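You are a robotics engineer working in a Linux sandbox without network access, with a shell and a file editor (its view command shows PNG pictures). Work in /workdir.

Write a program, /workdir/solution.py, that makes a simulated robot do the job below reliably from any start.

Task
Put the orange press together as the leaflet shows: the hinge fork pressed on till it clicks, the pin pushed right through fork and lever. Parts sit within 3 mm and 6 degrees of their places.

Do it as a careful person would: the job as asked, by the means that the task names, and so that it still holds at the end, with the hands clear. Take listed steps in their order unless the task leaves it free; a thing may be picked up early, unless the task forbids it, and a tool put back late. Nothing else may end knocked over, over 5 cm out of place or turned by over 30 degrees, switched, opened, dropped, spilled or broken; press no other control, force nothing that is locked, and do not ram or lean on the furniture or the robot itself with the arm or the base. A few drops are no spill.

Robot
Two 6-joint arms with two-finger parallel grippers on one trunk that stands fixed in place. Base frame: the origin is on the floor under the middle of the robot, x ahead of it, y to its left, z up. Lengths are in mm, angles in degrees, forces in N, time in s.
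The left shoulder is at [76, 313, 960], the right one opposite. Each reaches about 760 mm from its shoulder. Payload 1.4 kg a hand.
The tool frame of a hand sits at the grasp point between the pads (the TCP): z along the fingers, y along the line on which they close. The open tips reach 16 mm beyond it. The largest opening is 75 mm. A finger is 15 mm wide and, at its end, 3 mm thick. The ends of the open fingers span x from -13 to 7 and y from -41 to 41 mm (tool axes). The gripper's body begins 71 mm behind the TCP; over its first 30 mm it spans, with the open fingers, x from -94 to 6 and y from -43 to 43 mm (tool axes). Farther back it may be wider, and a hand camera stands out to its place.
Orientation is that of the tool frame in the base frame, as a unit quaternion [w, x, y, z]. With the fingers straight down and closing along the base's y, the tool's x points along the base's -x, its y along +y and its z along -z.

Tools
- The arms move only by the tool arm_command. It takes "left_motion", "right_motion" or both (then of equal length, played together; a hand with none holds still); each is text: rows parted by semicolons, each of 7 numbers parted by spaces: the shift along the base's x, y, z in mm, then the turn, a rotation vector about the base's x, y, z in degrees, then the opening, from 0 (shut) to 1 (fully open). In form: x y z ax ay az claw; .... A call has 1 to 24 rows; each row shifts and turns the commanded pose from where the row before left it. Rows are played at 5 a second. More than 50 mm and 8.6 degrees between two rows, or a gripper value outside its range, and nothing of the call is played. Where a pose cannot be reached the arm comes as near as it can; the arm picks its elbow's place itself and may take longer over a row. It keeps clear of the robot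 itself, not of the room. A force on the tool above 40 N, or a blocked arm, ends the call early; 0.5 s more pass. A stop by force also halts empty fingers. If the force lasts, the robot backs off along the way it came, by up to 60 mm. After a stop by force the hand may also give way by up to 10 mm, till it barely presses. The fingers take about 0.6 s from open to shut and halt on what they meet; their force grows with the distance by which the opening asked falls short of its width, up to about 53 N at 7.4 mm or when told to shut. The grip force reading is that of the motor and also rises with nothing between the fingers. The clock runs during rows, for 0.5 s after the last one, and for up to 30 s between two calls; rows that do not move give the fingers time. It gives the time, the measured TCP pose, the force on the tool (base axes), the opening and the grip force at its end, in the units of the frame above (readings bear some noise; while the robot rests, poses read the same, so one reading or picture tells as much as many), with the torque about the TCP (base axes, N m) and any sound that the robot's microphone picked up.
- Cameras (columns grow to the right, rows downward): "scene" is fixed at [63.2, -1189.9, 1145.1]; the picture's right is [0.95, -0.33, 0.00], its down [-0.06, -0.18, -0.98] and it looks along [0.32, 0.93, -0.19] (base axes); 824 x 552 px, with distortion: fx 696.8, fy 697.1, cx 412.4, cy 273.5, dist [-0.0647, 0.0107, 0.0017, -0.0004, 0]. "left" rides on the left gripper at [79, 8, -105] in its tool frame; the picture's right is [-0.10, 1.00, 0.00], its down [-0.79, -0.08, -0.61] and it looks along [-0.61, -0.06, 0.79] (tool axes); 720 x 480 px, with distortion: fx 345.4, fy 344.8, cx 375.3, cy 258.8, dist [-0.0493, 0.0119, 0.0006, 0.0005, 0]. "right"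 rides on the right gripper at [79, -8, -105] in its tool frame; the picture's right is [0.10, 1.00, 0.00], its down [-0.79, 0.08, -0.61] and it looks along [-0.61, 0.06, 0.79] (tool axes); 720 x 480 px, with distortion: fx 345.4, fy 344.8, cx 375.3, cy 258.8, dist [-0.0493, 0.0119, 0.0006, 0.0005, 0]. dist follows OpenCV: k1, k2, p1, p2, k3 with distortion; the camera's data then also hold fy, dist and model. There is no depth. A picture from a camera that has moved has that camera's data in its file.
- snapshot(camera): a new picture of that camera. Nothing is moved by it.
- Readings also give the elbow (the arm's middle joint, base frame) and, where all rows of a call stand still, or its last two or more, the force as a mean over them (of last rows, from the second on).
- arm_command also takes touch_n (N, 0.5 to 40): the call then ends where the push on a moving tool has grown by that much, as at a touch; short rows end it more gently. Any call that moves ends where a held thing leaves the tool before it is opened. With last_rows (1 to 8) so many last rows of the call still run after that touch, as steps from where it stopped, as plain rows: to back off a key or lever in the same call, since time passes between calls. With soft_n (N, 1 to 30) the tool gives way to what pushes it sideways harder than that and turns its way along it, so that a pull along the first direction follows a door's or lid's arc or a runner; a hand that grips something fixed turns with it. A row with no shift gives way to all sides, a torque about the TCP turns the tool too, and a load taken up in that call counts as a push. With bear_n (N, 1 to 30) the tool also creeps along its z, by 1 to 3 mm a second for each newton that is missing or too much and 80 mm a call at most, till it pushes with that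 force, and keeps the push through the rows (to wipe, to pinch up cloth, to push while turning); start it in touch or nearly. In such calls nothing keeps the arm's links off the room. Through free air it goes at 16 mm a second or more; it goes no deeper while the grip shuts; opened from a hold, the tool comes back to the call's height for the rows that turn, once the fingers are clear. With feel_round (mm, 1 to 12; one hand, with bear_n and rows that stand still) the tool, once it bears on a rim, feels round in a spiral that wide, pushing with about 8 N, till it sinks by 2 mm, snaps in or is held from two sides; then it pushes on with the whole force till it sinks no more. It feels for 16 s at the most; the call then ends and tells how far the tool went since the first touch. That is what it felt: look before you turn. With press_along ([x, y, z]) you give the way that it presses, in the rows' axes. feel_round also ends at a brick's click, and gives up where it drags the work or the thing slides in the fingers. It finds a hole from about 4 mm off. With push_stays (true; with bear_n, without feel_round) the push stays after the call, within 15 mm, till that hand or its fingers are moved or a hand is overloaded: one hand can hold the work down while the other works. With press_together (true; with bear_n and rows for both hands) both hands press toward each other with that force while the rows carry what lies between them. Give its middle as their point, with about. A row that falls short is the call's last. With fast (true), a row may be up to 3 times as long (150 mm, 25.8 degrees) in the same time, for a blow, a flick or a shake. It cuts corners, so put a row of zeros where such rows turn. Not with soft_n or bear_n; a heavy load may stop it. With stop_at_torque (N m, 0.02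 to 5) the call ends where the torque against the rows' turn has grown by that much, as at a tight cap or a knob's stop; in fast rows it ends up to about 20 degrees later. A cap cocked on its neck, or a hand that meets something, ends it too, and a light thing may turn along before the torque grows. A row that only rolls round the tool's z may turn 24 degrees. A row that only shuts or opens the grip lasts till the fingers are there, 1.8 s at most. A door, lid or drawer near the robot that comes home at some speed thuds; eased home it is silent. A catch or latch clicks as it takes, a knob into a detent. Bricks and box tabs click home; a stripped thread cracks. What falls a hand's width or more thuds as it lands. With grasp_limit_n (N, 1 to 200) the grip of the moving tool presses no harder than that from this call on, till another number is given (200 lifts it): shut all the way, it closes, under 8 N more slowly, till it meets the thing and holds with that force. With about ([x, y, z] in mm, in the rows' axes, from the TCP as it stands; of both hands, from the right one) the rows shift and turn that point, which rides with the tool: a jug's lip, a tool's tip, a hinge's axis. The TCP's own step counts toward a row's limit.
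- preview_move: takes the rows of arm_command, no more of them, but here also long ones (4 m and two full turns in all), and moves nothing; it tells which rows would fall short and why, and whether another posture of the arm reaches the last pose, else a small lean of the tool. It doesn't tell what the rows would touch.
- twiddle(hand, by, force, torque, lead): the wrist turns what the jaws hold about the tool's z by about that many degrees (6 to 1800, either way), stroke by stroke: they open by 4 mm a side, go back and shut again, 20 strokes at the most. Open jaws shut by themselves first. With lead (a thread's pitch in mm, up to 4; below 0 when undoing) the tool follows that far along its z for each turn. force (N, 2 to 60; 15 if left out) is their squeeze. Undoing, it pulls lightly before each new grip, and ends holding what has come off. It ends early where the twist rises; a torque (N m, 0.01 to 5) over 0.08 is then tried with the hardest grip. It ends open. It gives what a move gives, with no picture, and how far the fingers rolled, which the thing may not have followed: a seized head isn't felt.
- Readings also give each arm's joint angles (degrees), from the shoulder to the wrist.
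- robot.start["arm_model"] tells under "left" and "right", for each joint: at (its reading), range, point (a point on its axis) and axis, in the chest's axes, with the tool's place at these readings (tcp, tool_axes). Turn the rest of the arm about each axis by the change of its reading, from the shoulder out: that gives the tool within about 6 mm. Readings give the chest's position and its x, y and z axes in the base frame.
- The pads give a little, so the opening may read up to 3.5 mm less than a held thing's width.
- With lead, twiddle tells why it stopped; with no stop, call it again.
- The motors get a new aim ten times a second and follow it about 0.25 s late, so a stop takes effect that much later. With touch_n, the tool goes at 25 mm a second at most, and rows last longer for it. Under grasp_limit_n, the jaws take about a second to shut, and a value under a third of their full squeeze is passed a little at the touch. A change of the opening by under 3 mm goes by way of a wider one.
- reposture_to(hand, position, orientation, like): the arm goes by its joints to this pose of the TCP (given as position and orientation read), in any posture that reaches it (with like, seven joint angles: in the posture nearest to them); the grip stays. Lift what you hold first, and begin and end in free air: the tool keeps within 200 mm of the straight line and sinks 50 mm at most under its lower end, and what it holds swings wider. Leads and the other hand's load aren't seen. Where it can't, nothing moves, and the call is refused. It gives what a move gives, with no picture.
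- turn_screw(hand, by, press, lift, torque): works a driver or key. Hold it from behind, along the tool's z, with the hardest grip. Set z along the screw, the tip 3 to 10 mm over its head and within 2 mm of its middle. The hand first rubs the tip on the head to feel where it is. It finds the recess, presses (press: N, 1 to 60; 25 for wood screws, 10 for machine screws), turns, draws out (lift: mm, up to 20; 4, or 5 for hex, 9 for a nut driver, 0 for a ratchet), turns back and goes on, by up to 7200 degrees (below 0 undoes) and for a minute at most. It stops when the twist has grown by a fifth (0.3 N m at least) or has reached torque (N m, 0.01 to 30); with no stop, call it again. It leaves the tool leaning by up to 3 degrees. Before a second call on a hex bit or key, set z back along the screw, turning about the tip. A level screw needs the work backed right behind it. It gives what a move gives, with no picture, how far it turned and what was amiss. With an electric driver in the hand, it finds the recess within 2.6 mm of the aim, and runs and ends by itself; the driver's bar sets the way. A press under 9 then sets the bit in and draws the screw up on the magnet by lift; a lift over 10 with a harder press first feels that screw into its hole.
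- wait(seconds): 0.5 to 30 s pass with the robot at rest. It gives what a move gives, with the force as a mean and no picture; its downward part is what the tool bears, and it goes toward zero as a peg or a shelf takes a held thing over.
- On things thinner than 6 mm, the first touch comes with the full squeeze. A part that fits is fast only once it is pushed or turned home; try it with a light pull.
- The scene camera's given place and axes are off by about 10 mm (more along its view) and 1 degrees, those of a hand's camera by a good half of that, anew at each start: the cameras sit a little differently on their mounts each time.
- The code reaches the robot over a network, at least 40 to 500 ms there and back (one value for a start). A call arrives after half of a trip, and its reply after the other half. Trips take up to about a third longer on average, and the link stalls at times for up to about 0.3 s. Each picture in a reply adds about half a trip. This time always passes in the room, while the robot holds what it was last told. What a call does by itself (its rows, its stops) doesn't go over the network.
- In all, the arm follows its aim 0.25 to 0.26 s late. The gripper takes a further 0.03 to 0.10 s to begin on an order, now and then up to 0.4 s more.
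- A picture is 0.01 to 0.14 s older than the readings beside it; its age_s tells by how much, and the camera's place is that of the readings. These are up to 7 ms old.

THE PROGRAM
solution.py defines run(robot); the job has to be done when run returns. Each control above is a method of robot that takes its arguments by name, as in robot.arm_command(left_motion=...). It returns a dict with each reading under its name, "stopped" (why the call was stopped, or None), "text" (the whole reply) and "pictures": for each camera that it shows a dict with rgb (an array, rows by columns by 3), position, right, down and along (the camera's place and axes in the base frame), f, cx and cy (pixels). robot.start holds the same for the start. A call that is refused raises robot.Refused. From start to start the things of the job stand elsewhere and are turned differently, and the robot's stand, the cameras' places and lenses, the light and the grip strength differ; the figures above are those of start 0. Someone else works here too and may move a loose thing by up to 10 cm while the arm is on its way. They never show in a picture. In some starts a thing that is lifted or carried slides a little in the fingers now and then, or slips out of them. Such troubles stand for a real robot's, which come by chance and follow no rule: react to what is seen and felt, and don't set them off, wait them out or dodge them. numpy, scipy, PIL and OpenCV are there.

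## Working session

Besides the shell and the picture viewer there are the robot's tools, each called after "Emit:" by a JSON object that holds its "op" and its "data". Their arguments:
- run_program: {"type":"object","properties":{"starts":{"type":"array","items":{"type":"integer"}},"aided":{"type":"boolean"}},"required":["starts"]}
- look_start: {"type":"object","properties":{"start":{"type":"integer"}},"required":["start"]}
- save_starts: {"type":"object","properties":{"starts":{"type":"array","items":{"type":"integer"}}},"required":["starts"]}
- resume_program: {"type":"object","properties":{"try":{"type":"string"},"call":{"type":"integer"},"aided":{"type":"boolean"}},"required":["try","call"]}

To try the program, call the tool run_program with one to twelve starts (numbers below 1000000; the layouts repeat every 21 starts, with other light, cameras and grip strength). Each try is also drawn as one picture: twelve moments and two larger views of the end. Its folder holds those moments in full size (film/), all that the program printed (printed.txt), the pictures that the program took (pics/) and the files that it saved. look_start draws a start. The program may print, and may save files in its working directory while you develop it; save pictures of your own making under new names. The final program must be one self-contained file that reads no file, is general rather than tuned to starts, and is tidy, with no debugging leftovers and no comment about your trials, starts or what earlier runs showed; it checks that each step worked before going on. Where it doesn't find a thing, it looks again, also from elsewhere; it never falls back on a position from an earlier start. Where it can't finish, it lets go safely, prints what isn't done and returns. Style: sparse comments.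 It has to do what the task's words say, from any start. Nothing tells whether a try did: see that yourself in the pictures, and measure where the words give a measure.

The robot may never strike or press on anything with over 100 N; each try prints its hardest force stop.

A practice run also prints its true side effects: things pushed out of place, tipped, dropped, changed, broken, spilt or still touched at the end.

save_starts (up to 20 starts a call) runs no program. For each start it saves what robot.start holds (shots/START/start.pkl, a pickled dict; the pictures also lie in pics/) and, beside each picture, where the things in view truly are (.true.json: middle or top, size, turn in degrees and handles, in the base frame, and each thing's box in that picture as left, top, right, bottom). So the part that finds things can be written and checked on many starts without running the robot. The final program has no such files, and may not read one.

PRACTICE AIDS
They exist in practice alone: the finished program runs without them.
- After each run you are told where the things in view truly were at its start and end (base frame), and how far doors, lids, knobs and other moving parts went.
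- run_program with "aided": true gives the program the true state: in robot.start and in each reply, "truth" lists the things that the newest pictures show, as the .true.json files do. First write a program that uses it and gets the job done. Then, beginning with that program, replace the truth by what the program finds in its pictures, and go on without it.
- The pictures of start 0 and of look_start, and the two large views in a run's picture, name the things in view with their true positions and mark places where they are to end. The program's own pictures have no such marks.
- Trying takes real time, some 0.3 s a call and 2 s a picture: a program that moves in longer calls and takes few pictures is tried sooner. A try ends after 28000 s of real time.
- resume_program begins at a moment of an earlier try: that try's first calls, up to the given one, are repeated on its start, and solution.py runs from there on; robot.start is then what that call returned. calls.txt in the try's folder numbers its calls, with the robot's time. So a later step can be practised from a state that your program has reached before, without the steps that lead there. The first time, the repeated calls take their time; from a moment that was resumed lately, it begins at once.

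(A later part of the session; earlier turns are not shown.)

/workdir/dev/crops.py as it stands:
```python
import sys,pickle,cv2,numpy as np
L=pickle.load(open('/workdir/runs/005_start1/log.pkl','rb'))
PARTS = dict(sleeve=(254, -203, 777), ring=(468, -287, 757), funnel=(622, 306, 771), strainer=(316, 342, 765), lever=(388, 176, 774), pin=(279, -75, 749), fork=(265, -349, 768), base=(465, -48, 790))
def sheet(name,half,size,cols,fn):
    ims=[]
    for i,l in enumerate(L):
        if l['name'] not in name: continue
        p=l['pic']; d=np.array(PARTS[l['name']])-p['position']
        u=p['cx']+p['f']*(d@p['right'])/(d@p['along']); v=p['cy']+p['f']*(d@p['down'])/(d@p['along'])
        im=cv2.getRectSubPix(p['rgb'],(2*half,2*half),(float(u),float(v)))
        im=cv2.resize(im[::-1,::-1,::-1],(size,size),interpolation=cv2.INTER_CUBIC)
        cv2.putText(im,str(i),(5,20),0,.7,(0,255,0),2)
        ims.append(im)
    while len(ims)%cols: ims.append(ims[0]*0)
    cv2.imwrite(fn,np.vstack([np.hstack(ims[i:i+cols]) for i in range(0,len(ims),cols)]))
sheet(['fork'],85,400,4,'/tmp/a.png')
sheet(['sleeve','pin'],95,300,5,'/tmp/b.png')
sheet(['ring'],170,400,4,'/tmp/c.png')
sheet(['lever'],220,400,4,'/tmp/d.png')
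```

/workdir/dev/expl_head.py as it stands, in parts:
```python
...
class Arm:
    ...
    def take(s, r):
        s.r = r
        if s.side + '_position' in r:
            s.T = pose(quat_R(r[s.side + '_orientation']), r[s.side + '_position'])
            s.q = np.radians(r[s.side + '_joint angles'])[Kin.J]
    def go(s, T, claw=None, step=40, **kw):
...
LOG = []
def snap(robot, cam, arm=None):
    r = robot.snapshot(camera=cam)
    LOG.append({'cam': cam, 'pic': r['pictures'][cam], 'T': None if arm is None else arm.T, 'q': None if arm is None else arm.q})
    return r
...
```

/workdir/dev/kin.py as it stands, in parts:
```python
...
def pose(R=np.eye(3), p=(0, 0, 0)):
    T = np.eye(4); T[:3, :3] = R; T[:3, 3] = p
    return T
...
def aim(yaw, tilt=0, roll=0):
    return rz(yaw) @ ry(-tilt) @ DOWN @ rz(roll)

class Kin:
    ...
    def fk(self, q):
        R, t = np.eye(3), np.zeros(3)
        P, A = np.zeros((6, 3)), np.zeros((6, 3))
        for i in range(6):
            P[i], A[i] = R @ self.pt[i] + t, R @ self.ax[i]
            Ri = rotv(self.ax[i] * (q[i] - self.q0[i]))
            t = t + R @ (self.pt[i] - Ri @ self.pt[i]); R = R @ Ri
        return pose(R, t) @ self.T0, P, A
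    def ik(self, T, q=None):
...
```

View /tmp/a.png

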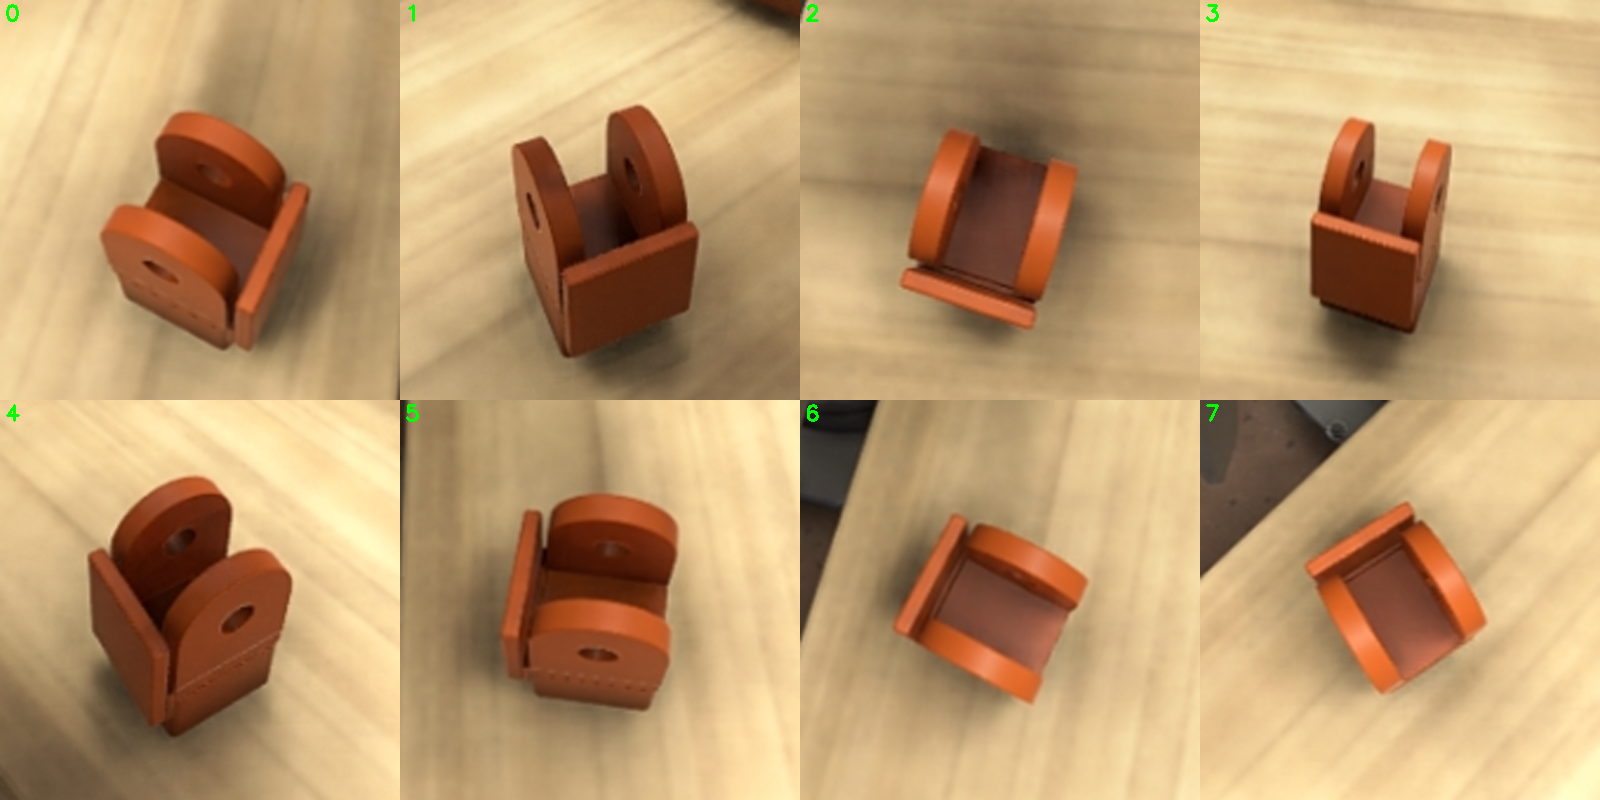

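View /tmp/b.png

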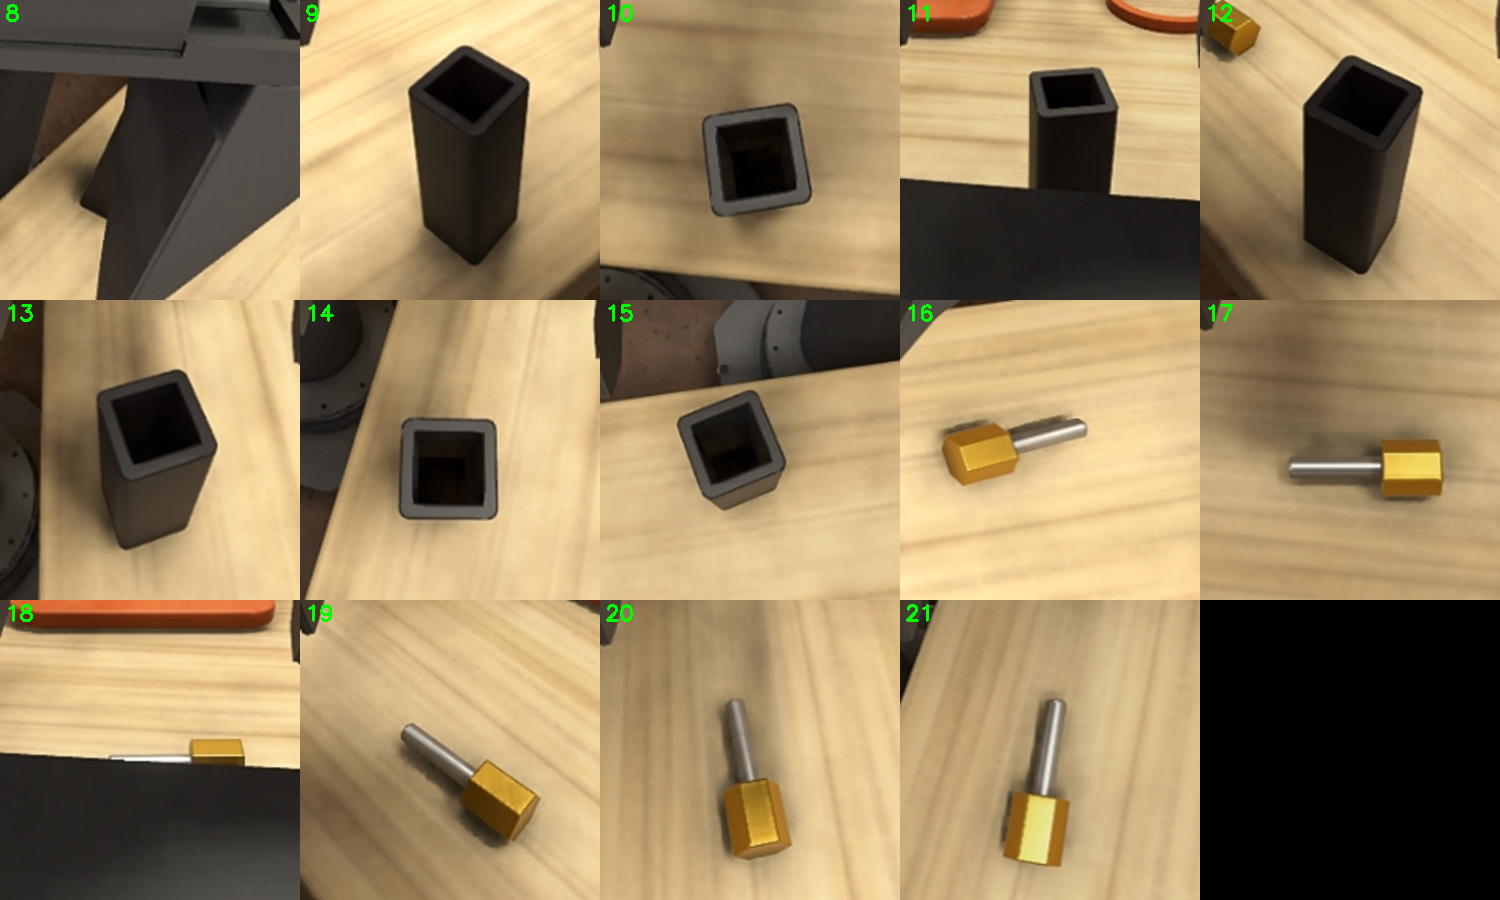

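View /tmp/c.png

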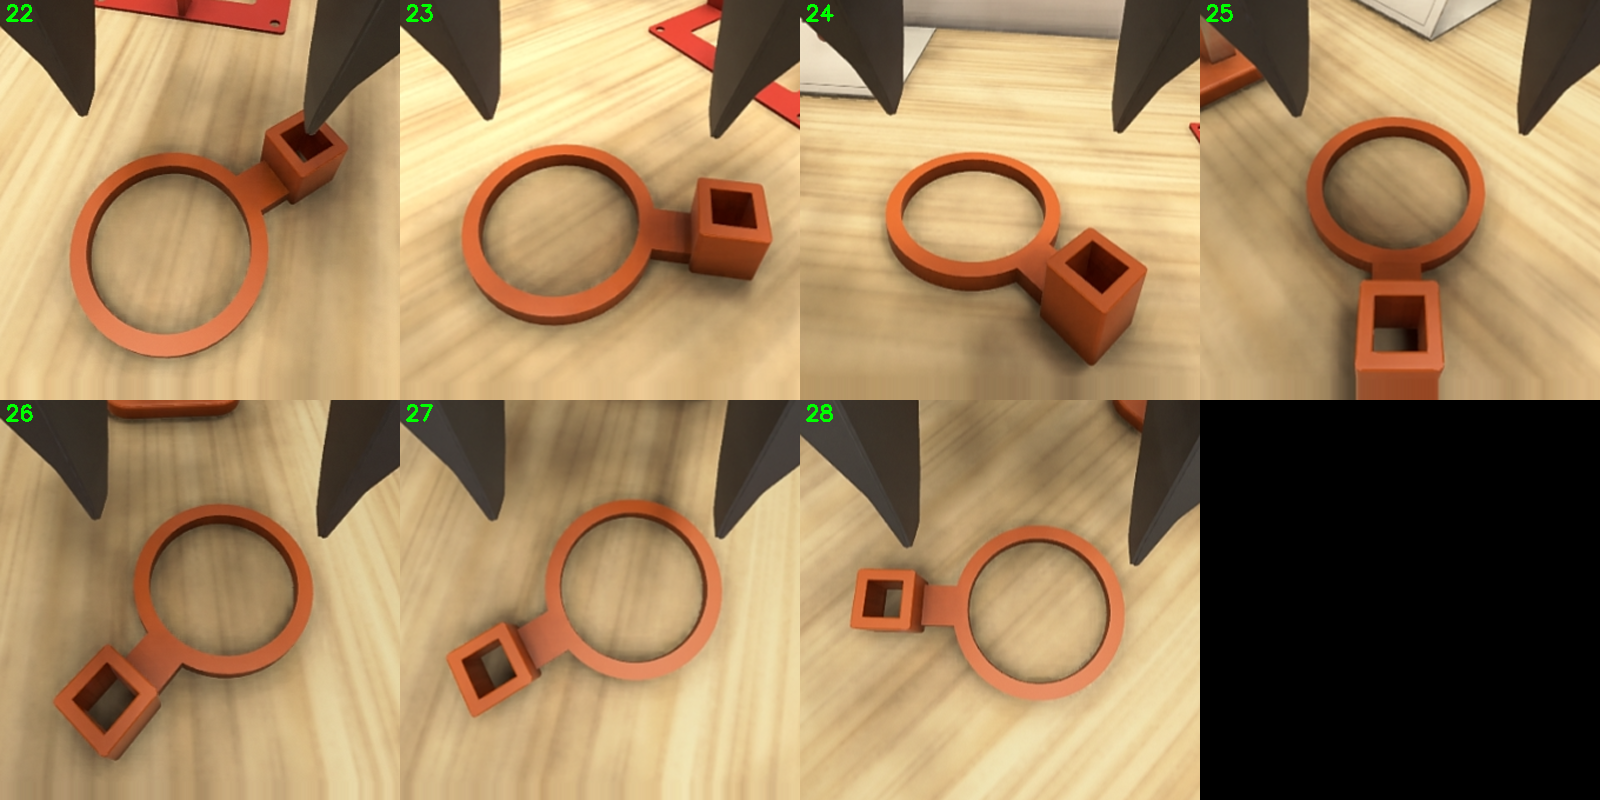

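View /tmp/d.png

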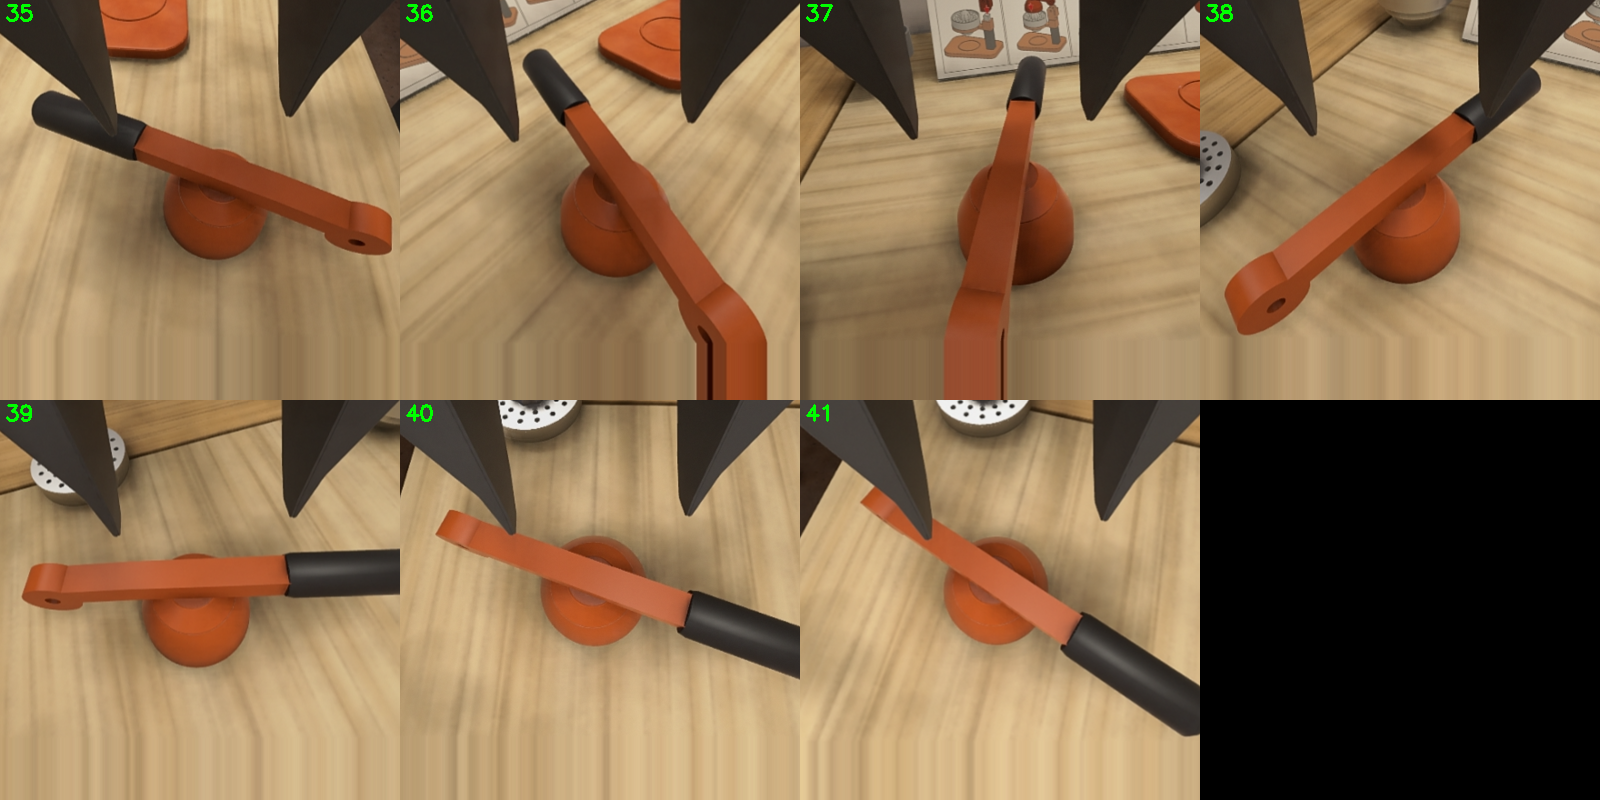

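```bash
cd /workdir; cat >> dev/crops.py <<'E'
sheet(['base'],210,480,3,'/tmp/a.png')
sheet(['strainer','funnel'],130,320,5,'/tmp/b.png')
E
python3 dev/crops.py
```

```text
(no output)
```

View /tmp/a.png

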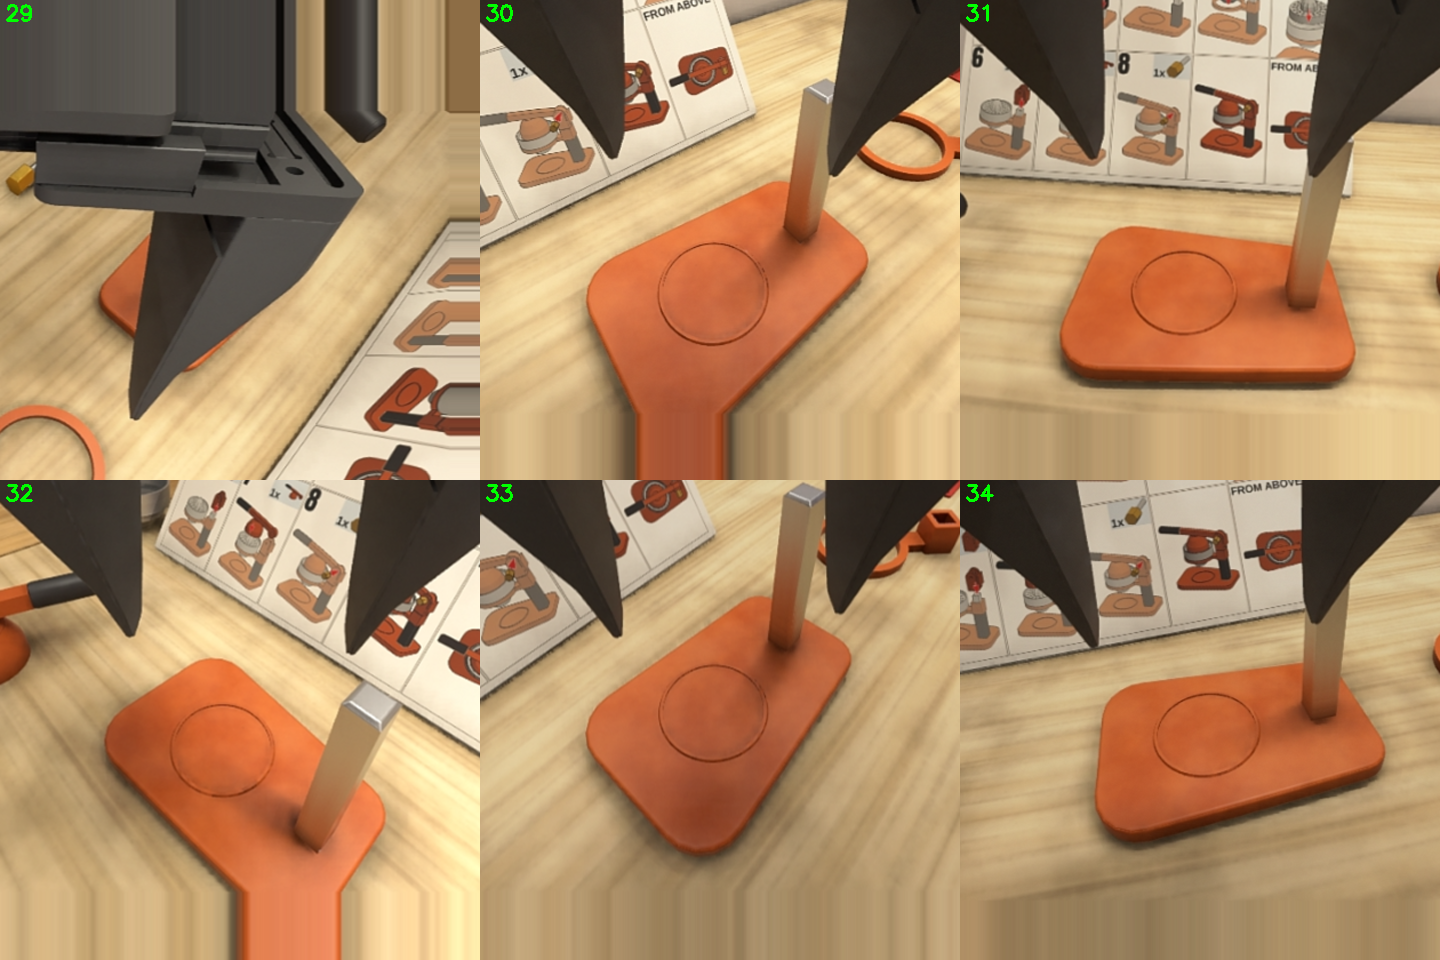

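View /tmp/b.png

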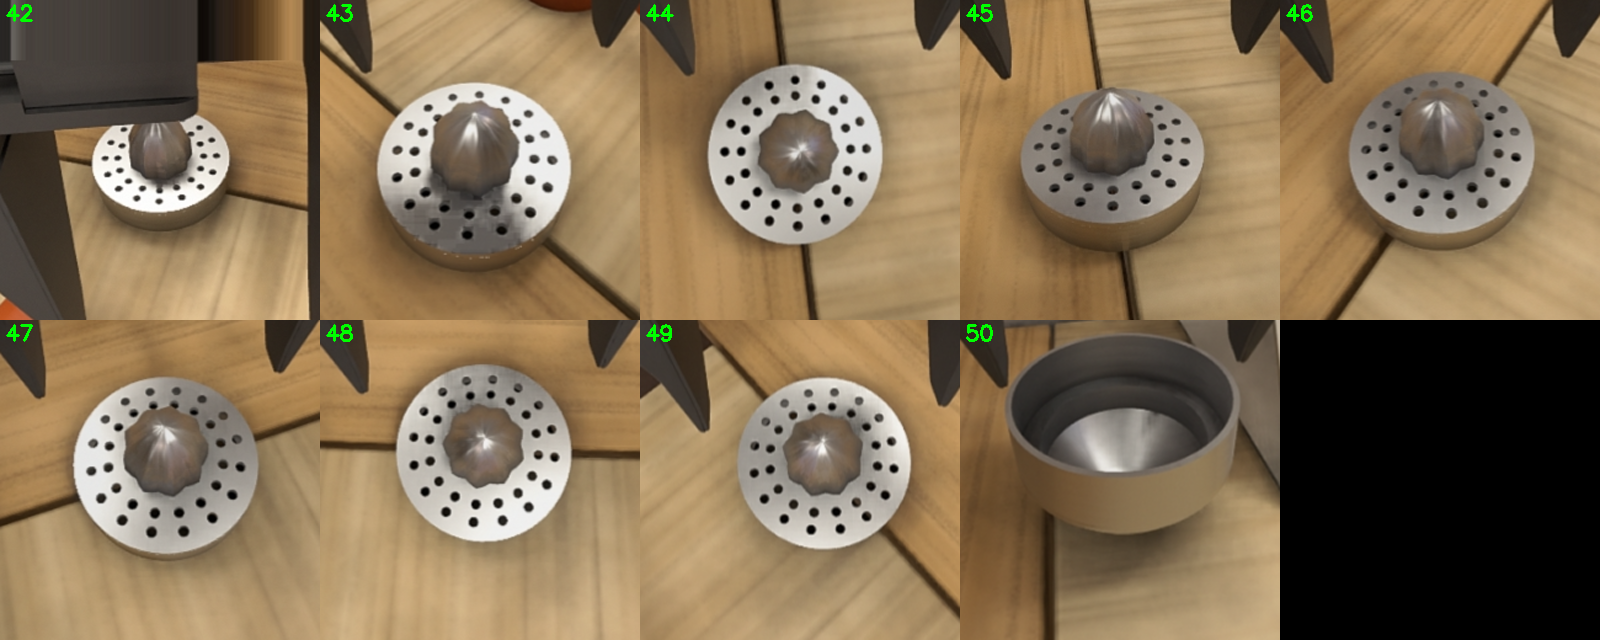

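```bash
cd /workdir/dev
cat > e3.py <<'E'
def run(robot):
    L, R = Arm(robot, 'left'), Arm(robot, 'right')
    L.go(pose(aim(90, -10), [330, 560, 900]))
    R.go(pose(aim(-30, -5), [420, -330, 860]))
    R.go(pose(aim(90, -25), [340, -230, 900]))
    for c in (1, .7, .4, .15, 0):
        for a in (L, R):
            a.go(a.cmd, claw=c); r = robot.wait(seconds=.5); a.take(r)
            snap(robot, a.side, a); LOG[-1].update(name='fing', w=r[a.side + '_gripper_width'])
    R.go(pose(aim(0, 0), [300, -300, 960]), claw=1)
    L.go(pose(aim(0, 0), [330, 130, 960]), claw=.6)
    R.go(pose(aim(80, 35), [320, -110, 950]))
    for yaw in (0, -45, -80, 45, 60):
        L.go(pose(aim(yaw, 0), [330, 130, 930]))
        snap(robot, 'right', R); LOG[-1].update(name='other', other=L.T, oq=L.q, w=L.r['left_gripper_width'])
    L.go(pose(aim(0, 0), [300, 400, 960]))
    R.go(pose(aim(0, 30), [450, -200, 950]))
    H = []
    for ax in range(3):
        for d in [1] * 8 + [-1] * 12 + [1] * 4:
            T = R.cmd.copy(); T[ax, 3] += d
            r = R.go(T); H.append((R.cmd.copy(), R.T.copy(), R.q.copy(), r['right_wrist_force']))
    pickle.dump(LOG, open('log.pkl', 'wb')); pickle.dump(H, open('hyst.pkl', 'wb'))
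E
cat kin.py expl_head.py e3.py > ../solution.py; cd ..; python3 -c "
from solution import *
d=pickle.load(open('shots/1/start.pkl','rb'))
L,R=Kin(d,'left'),Kin(d,'right')
for K,T in [(L,pose(aim(90, -10), [330, 560, 900])),(R,pose(aim(90, -25), [340, -230, 900])),(R,pose(aim(80, 35), [320, -110, 950]))]+[(L,pose(aim(y, 0), [330, 130, 930])) for y in (0,-45,-80,45,60)]:
    q=K.ik(T); print(None if q is None else np.degrees(q))
A=[];B=[]
for s,(u,v) in {1:(515,457),3:(623,439),4:(314,429),5:(738,429)}.items():
    p=pickle.load(open(f'shots/{s}/start.pkl','rb'))['pictures']['scene']
    x=cv2.undistortPoints(np.array([[[u,v]]],float),np.array([[p['f'],0,p['cx']],[0,p['fy'],p['cy']],[0,0,1]]),p['dist'])[0,0]
    r=x[0]*p['right']+x[1]*p['down']+p['along']; r/=np.linalg.norm(r)
    M=np.eye(3)-np.outer(r,r); A.append(M);B.append(M@p['position'])
print(np.linalg.lstsq(np.vstack(A),np.hstack(B),rcond=None)[:2])
"
```

```text
[-50.9  39.5  72.1  76.2  83.7  38.6]
[ 32.8  22.2 105.1  66.9 110.8 -54.6]
[ 27.8  -3.3 117.2  42.9  63.  -46.6]
[28.4 19.4 93.2 67.4 90.  28.4]
[ 33.7  20.5  91.7  67.8  90.  -11.2]
[ 37.5  17.9  95.2  66.9  90.  -42.4]
[ 24.7  13.9 100.4  65.7  90.   69.8]
[ 24.3  11.5 103.3  65.2  90.   84.3]
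(array([146.3, 443.2, 872.4]), array([2265.]))
```

Emit:
{"op": "run_program", "data": {"starts": [1]}}

```text
start 1: the program ran to its end; ended at 106 s after 120 calls; force stops 0; side effects: none; picture: runs/006_start1/film.png
truly, at the start (base frame, mm): column sleeve middle [254.0, -203.0, 777.0], turned 14.0 degrees; ring bracket middle [468.0, -287.0, 757.0], turned -135.0 degrees; juice funnel middle [622.0, 306.0, 771.0], turned 6.0 degrees; cone strainer middle [316.0, 342.0, 765.0], turned -29.0 degrees; press lever middle [388.0, 176.0, 774.0], turned 162.0 degrees; hinge pin middle [279.0, -75.0, 749.0], turned 5.0 degrees; hinge fork middle [265.0, -349.0, 768.0], turned 167.0 degrees; orange press base middle [465.0, -48.0, 812.0], turned -90.0 degrees; orange press leaflet middle [699.0, 26.0, 873.0], turned -89.0 degrees; clay griddle middle [340.0, -530.0, 755.0], turned -70.0 degrees
truly, at the end (base frame, mm): column sleeve middle [254.0, -203.0, 777.0], turned 14.0 degrees; ring bracket middle [468.0, -287.0, 757.0], turned -135.0 degrees; juice funnel middle [622.0, 306.0, 771.0], turned 6.0 degrees; cone strainer middle [316.0, 342.0, 765.0], turned -29.0 degrees; press lever middle [388.0, 176.0, 774.0], turned 162.0 degrees; hinge pin middle [279.0, -75.0, 749.0], turned 5.0 degrees; hinge fork middle [265.0, -349.0, 768.0], turned 167.0 degrees; orange press base middle [465.0, -48.0, 812.0], turned -90.0 degrees; orange press leaflet middle [699.0, 26.0, 873.0], turned -89.0 degrees; banana leaf tamale middle [278.0, 716.0, 760.0], turned 2.0 degrees; pot frame middle [525.0, -510.0, 750.0], turned -90.0 degrees; corn husk tamale middle [210.0, 716.0, 760.0], turned 1.0 degrees; clay griddle middle [340.0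, -530.0, 755.0], turned -70.0 degrees; banana leaf tamale middle [140.0, 716.0, 760.0], turned 2.0 degrees; tamale tray middle [245.0, 780.0, 746.0], turned 0.0 degrees
9.4 cmd [ 450. -200.  952.] err [ 0.5 -2.1 -1.6] [-0.1  0.3 -0. ] F [0.1, -0.2, 0.3] w 74.2 None []
right t 90.1 cmd [ 450. -200.  953.] err [ 1. -2. -1.] [-0.1  0.3 -0. ] F [-2.5, -1.3, -1.4] w 74.2 None []
right t 90.9 cmd [ 450. -200.  954.] err [ 0.5 -2.2 -1.9] [-0.1  0.5 -0. ] F [-0.3, -0.1, -0.1] w 74.2 None []
right t 91.6 cmd [ 450. -200.  955.] err [-0.1 -2.3 -2.5] [-0.1  0.5 -0. ] F [0.0, -0.7, -0.6] w 74.2 None []
right t 92.4 cmd [ 450. -200.  956.] err [ 0.2 -2.2 -3.1] [-0.1  0.5 -0. ] F [-0.4, -0.4, -0.9] w 74.2 None []
right t 93.1 cmd [ 450. -200.  957.] err [ 0.5 -1.9 -2.3] [-0.1  0.5 -0. ] F [-0.8, -0.3, -0.3] w 74.2 None []
right t 93.9 cmd [ 450. -200.  958.] err [ 0.  -2.1 -3.3] [-0.1  0.5 -0. ] F [-0.5, -0.4, -0.6] w 74.2 None []
right t 94.6 cmd [ 450. -200.  957.] err [ 0.  -2.1 -2.2] [-0.1  0.5 -0. ] F [0.9, -0.4, -1.5] w 74.2 None []
right t 95.4 cmd [ 450. -200.  956.] err [ 0.  -1.9 -1.3] [-0.1  0.5 -0. ] F [-0.4, 0.1, -1.0] w 74.2 None []
right t 96.2 cmd [ 450. -200.  955.] err [ 1.  -1.7 -0.1] [0.  0.3 0. ] F [0.1, 0.3, 1.3] w 74.2 None []
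right t 96.9 cmd [ 450. -200.  954.] err [ 0.8 -1.7  0.2] [-0.1  0.3 -0. ] F [-0.2, -1.1, 1.0] w 74.2 None []
right t 97.7 cmd [ 450. -200.  953.] err [ 0.7 -1.6  0.5] [-0.1  0.3 -0. ] F [0.7, -0.4, 0.8] w 74.2 None []
right t 98.4 cmd [ 450. -200.  952.] err [ 0.4 -1.8  0.5] [-0.1  0.3 -0. ] F [1.1, -0.2, 0.5] w 74.2 None []
right t 99.2 cmd [ 450. -200.  951.] err [ 1.  -1.6  1.7] [0.  0.2 0. ] F [-0.1, 0.1, 1.1] w 74.2 None []
right t 99.9 cmd [ 450. -200.  950.] err [ 0.6 -0.5  1.5] [0.  0.2 0. ] F [0.0, 0.0, 0.4] w 74.2 None []
right t 100.7 cmd [ 450. -200.  949.] err [ 0.5 -1.   1.5] [ 0.   0.2 -0.1] F [0.4, -0.6, -0.3] w 74.2 None []
right t 101.4 cmd [ 450. -200.  948.] err [ 0.9 -0.9  1.6] [0.1 0.1 0. ] F [0.5, -0.2, 0.2] w 74.2 None []
right t 102.2 cmd [ 450. -200.  947.] err [ 0.8 -0.5  2.3] [0.1 0.1 0. ] F [0.2, -0.1, 0.8] w 74.2 None []
right t 102.9 cmd [ 450. -200.  946.] err [ 1.  -0.8  2.4] [ 0.   0.1 -0.1] F [0.2, 0.3, 1.1] w 74.2 None []
right t 103.7 cmd [ 450. -200.  947.] err [ 0.7 -0.4  1.4] [ 0.1  0.1 -0.1] F [1.0, 0.4, 0.8] w 74.2 None []
right t 104.4 cmd [ 450. -200.  948.] err [ 0.7 -0.5  0.3] [ 0.1  0.1 -0.1] F [1.1, -0.3, 0.3] w 74.2 None []
right t 105.2 cmd [ 450. -200.  949.] err [ 0.1 -0.6 -0.6] [ 0.1  0.2 -0.1] F [0.2, 0.5, -0.2] w 74.2 None []
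right t 105.9 cmd [ 450. -200.  950.] err [ 0.3 -1.4 -1.1] [ 0.   0.3 -0.1] F [0.2, -0.8, -0.2] w 74.2 None []
```

```bash
ls /workdir/runs
```

```text
003_start1
004_start1
005_start1
006_start1
```

```bash
cd /workdir; cat > /tmp/t.py <<'E'
import sys; sys.path.insert(0,'/workdir/dev')
from kin import *
import pickle
np.set_printoptions(precision=2,suppress=True,linewidth=170)
L=pickle.load(open('runs/006_start1/log.pkl','rb'))
print([(l['cam'],l['name'],l['w']) for l in L])
ims=[l['pic']['rgb'][::-1,::-1,::-1] for l in L]
cv2.imwrite('/tmp/a.png',np.vstack([np.hstack([ims[i][:320],ims[i+1][:320]]) for i in (0,4,8)]))
cv2.imwrite('/tmp/b.png',np.vstack([np.hstack([ims[i],ims[j]]) for i,j in ((10,12),(11,14))]))
H=pickle.load(open('runs/006_start1/hyst.pkl','rb'))
K=Kin(pickle.load(open('shots/1/start.pkl','rb')),'right')
for c,T,q,f in H[:48]:
    qc=K.ik(c,q); qm=K.ik(T,q)
    print((c[:3,3]-[450,-200,950]), (T[:3,3]-[450,-200,950]), np.degrees(qc-qm), f)
print(K.fk(q)[0][:3,3]-T[:3,3])
E
python3 /tmp/t.py
```

```text
[('left', 'fing', 75.0), ('right', 'fing', 74.8), ('left', 'fing', 52.8), ('right', 'fing', 52.8), ('left', 'fing', 29.8), ('right', 'fing', 29.7), ('left', 'fing', 11.1), ('right', 'fing', 10.9), ('left', 'fing', 0.1), ('right', 'fing', 0.1), ('right', 'other', 44.7), ('right', 'other', 44.7), ('right', 'other', 44.7), ('right', 'other', 44.7), ('right', 'other', 44.7)]
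[1. 0. 0.] [ 1.6 -0.1  0.3] [ 0.16 -0.12  0.24 -0.13  0.31  0.08] [-0.6, -0.3, -0.7]
[2. 0. 0.] [2.1 0.1 1.1] [ 0.11 -0.01  0.28 -0.3   0.29  0.03] [-1.3, -0.2, -0.2]
[3. 0. 0.] [2.8 0.2 0.4] [ 0.08  0.02  0.08 -0.13  0.27  0.  ] [0.2, 1.0, -0.2]
[4. 0. 0.] [3.2 0.4 0.4] [-0.03  0.11 -0.02 -0.15  0.14  0.05] [-3.2, -2.0, -0.5]
[5. 0. 0.] [ 5.1 -0.2  0.9] [ 0.1  -0.02  0.26 -0.29  0.18  0.05] [-1.0, -0.5, -0.5]
[6. 0. 0.] [ 5.1 -0.2  0.9] [ 0.05  0.18  0.01 -0.25  0.16  0.01] [-1.1, -0.2, -0.4]
[7. 0. 0.] [5.8 0.2 0.3] [-0.02  0.2  -0.15 -0.12  0.09 -0.17] [-2.1, -0.3, -0.2]
[8. 0. 0.] [7.6 0.6 0.9] [-0.06  0.11  0.06 -0.13  0.08 -0.07] [-0.8, -0.1, 0.1]
[7. 0. 0.] [7.5 0.4 0.9] [ 0.01 -0.06  0.27 -0.16  0.11 -0.01] [1.1, 0.0, 0.6]
[6. 0. 0.] [7.3 1.  0.9] [ 0.01 -0.23  0.48 -0.16  0.24  0.07] [0.7, -0.2, 0.4]
[5. 0. 0.] [ 5.7  0.6 -0.4] [ 0.03 -0.43  0.55 -0.42  0.21 -0.04] [1.1, 0.3, -0.3]
[4. 0. 0.] [ 4.6  0.4 -0.8] [ 0.07 -0.5   0.57 -0.48  0.25 -0.02] [2.2, 0.4, -0.1]
[3. 0. 0.] [ 4.6  0.4 -0.8] [ 0.12 -0.71  0.82 -0.52  0.27  0.02] [0.6, 0.8, 0.6]
[2. 0. 0.] [ 2.8  0.1 -1.3] [ 0.08 -0.57  0.54 -0.4   0.15  0.01] [0.0, -0.7, 0.8]
[1. 0. 0.] [ 2.  -0.6 -1.5] [ 0.19 -0.57  0.5  -0.34  0.2   0.11] [2.3, 1.4, 0.0]
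[0. 0. 0.] [ 0.1 -0.1 -0.6] [ 0.13 -0.36  0.44 -0.47  0.31  0.14] [0.3, -0.4, 0.5]
[-1.  0.  0.] [ 0.1 -0.5 -0.2] [ 0.22 -0.44  0.59 -0.43  0.3   0.12] [0.8, 0.2, -0.2]
[-2.  0.  0.] [-1.1 -0.3 -0.1] [ 0.18 -0.41  0.57 -0.45  0.28  0.09] [0.7, -0.5, 0.3]
[-3.  0.  0.] [-2.7 -1.  -1.2] [ 0.28 -0.37  0.3  -0.32  0.35  0.16] [0.8, 0.7, 0.2]
[-4.  0.  0.] [-3.  -0.2 -1.1] [ 0.19 -0.55  0.55 -0.39  0.31  0.08] [0.9, -1.0, -0.8]
[-3.  0.  0.] [-2.8 -0.3 -1.2] [ 0.11 -0.42  0.37 -0.39  0.14 -0.07] [0.9, -0.3, 0.7]
[-2.  0.  0.] [-2.7 -0.6 -1.2] [ 0.17 -0.19  0.09 -0.3   0.27 -0.04] [0.1, 0.4, -0.3]
[-1.  0.  0.] [-1.  -1.4  0. ] [ 0.31 -0.16  0.29 -0.42  0.28 -0.02] [-3.0, -1.1, -1.5]
[0. 0. 0.] [-0.7 -0.7  0. ] [ 0.15  0.05 -0.01 -0.21  0.2  -0.03] [-0.6, -0.4, -0.6]
[0. 1. 0.] [-0.8  0.3  0.1] [ 0.2   0.11 -0.05 -0.17  0.36  0.1 ] [-1.0, -0.2, 0.1]
[0. 2. 0.] [-1.1  0.9  0.4] [ 0.25  0.2  -0.1  -0.21  0.38  0.14] [0.0, -1.0, 0.0]
[0. 3. 0.] [-1.3  1.5  0.2] [ 0.3   0.26 -0.22 -0.15  0.41  0.19] [-1.3, -0.9, -0.2]
[0. 4. 0.] [-0.1  2.7  0.4] [ 0.31  0.1  -0.02 -0.08  0.39  0.21] [-0.5, -0.1, -0.3]
[0. 5. 0.] [0.2 3.5 0.9] [ 0.35  0.07  0.13 -0.2   0.41  0.25] [-0.6, -1.3, -0.2]
[0. 6. 0.] [0.3 4.8 1. ] [ 0.31  0.04  0.2  -0.23  0.39  0.21] [-1.5, -0.9, -1.2]
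[0. 7. 0.] [0.1 6.  1.2] [ 0.27  0.07  0.2  -0.27  0.37  0.18] [-2.3, -1.0, -0.6]
[0. 8. 0.] [0.1 6.9 1.3] [ 0.29  0.08  0.21 -0.29  0.37  0.19] [0.0, -0.9, 0.1]
[0. 7. 0.] [-0.2  6.6  1.2] [ 0.18  0.01  0.32 -0.44  0.35  0.08] [-1.0, -0.7, -0.2]
[0. 6. 0.] [0.  5.9 0.9] [ 0.15 -0.07  0.34 -0.4   0.31 -0.06] [-0.2, 0.5, 0.8]
[0. 5. 0.] [0.1 5.6 0.9] [ 0.04 -0.13  0.42 -0.43  0.26 -0.15] [0.1, 0.4, -0.4]
[0. 4. 0.] [-0.2  4.6  0.1] [-0.   -0.24  0.41 -0.49  0.16 -0.19] [0.0, 0.7, 0.9]
[0. 3. 0.] [0.  3.6 0.2] [-0.05 -0.3   0.52 -0.57  0.04 -0.2 ] [-0.5, 0.8, -0.3]
[0. 2. 0.] [ 0.   2.1 -0.5] [ 0.04 -0.38  0.49 -0.56  0.08 -0.25] [0.6, 0.1, -0.7]
[0. 1. 0.] [ 0.1  1.6 -0.6] [-0.03 -0.44  0.54 -0.56  0.04 -0.31] [1.1, 0.7, 0.0]
[0. 0. 0.] [ 0.5 -0.6 -0.5] [ 0.12 -0.47  0.6  -0.6   0.   -0.15] [0.1, 0.0, 0.6]
[ 0. -1.  0.] [ 0.9 -1.6 -1.1] [ 0.12 -0.48  0.44 -0.32  0.01 -0.02] [0.5, 1.2, 0.5]
[ 0. -2.  0.] [ 1.1 -2.1 -1. ] [ 0.07 -0.63  0.69 -0.52  0.01 -0.09] [0.9, 0.3, 0.6]
[ 0. -3.  0.] [ 1.1 -3.2  0.1] [ 0.05 -0.4   0.57 -0.4  -0.06 -0.07] [0.6, 0.9, 0.7]
[ 0. -4.  0.] [ 1.2 -4.1  0.1] [ 0.04 -0.42  0.6  -0.41 -0.07 -0.08] [-0.2, 0.8, -0.7]
[ 0. -3.  0.] [ 1.4 -3.9  0.1] [ 0.17 -0.41  0.59 -0.39 -0.01  0.04] [0.0, -0.4, 0.9]
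[ 0. -2.  0.] [ 1.4 -3.1  0.1] [ 0.2  -0.4   0.58 -0.38  0.01  0.07] [1.5, 0.1, 0.7]
[ 0. -1.  0.] [ 1.3 -2.6  0.1] [ 0.27 -0.35  0.51 -0.35  0.07  0.24] [0.4, -0.7, -0.1]
[0. 0. 0.] [ 1.  -1.9 -0.1] [ 0.36 -0.25  0.34 -0.25  0.19  0.18] [0.1, -0.6, 0.2]
[ 0.18 -0.18  0.51]
```

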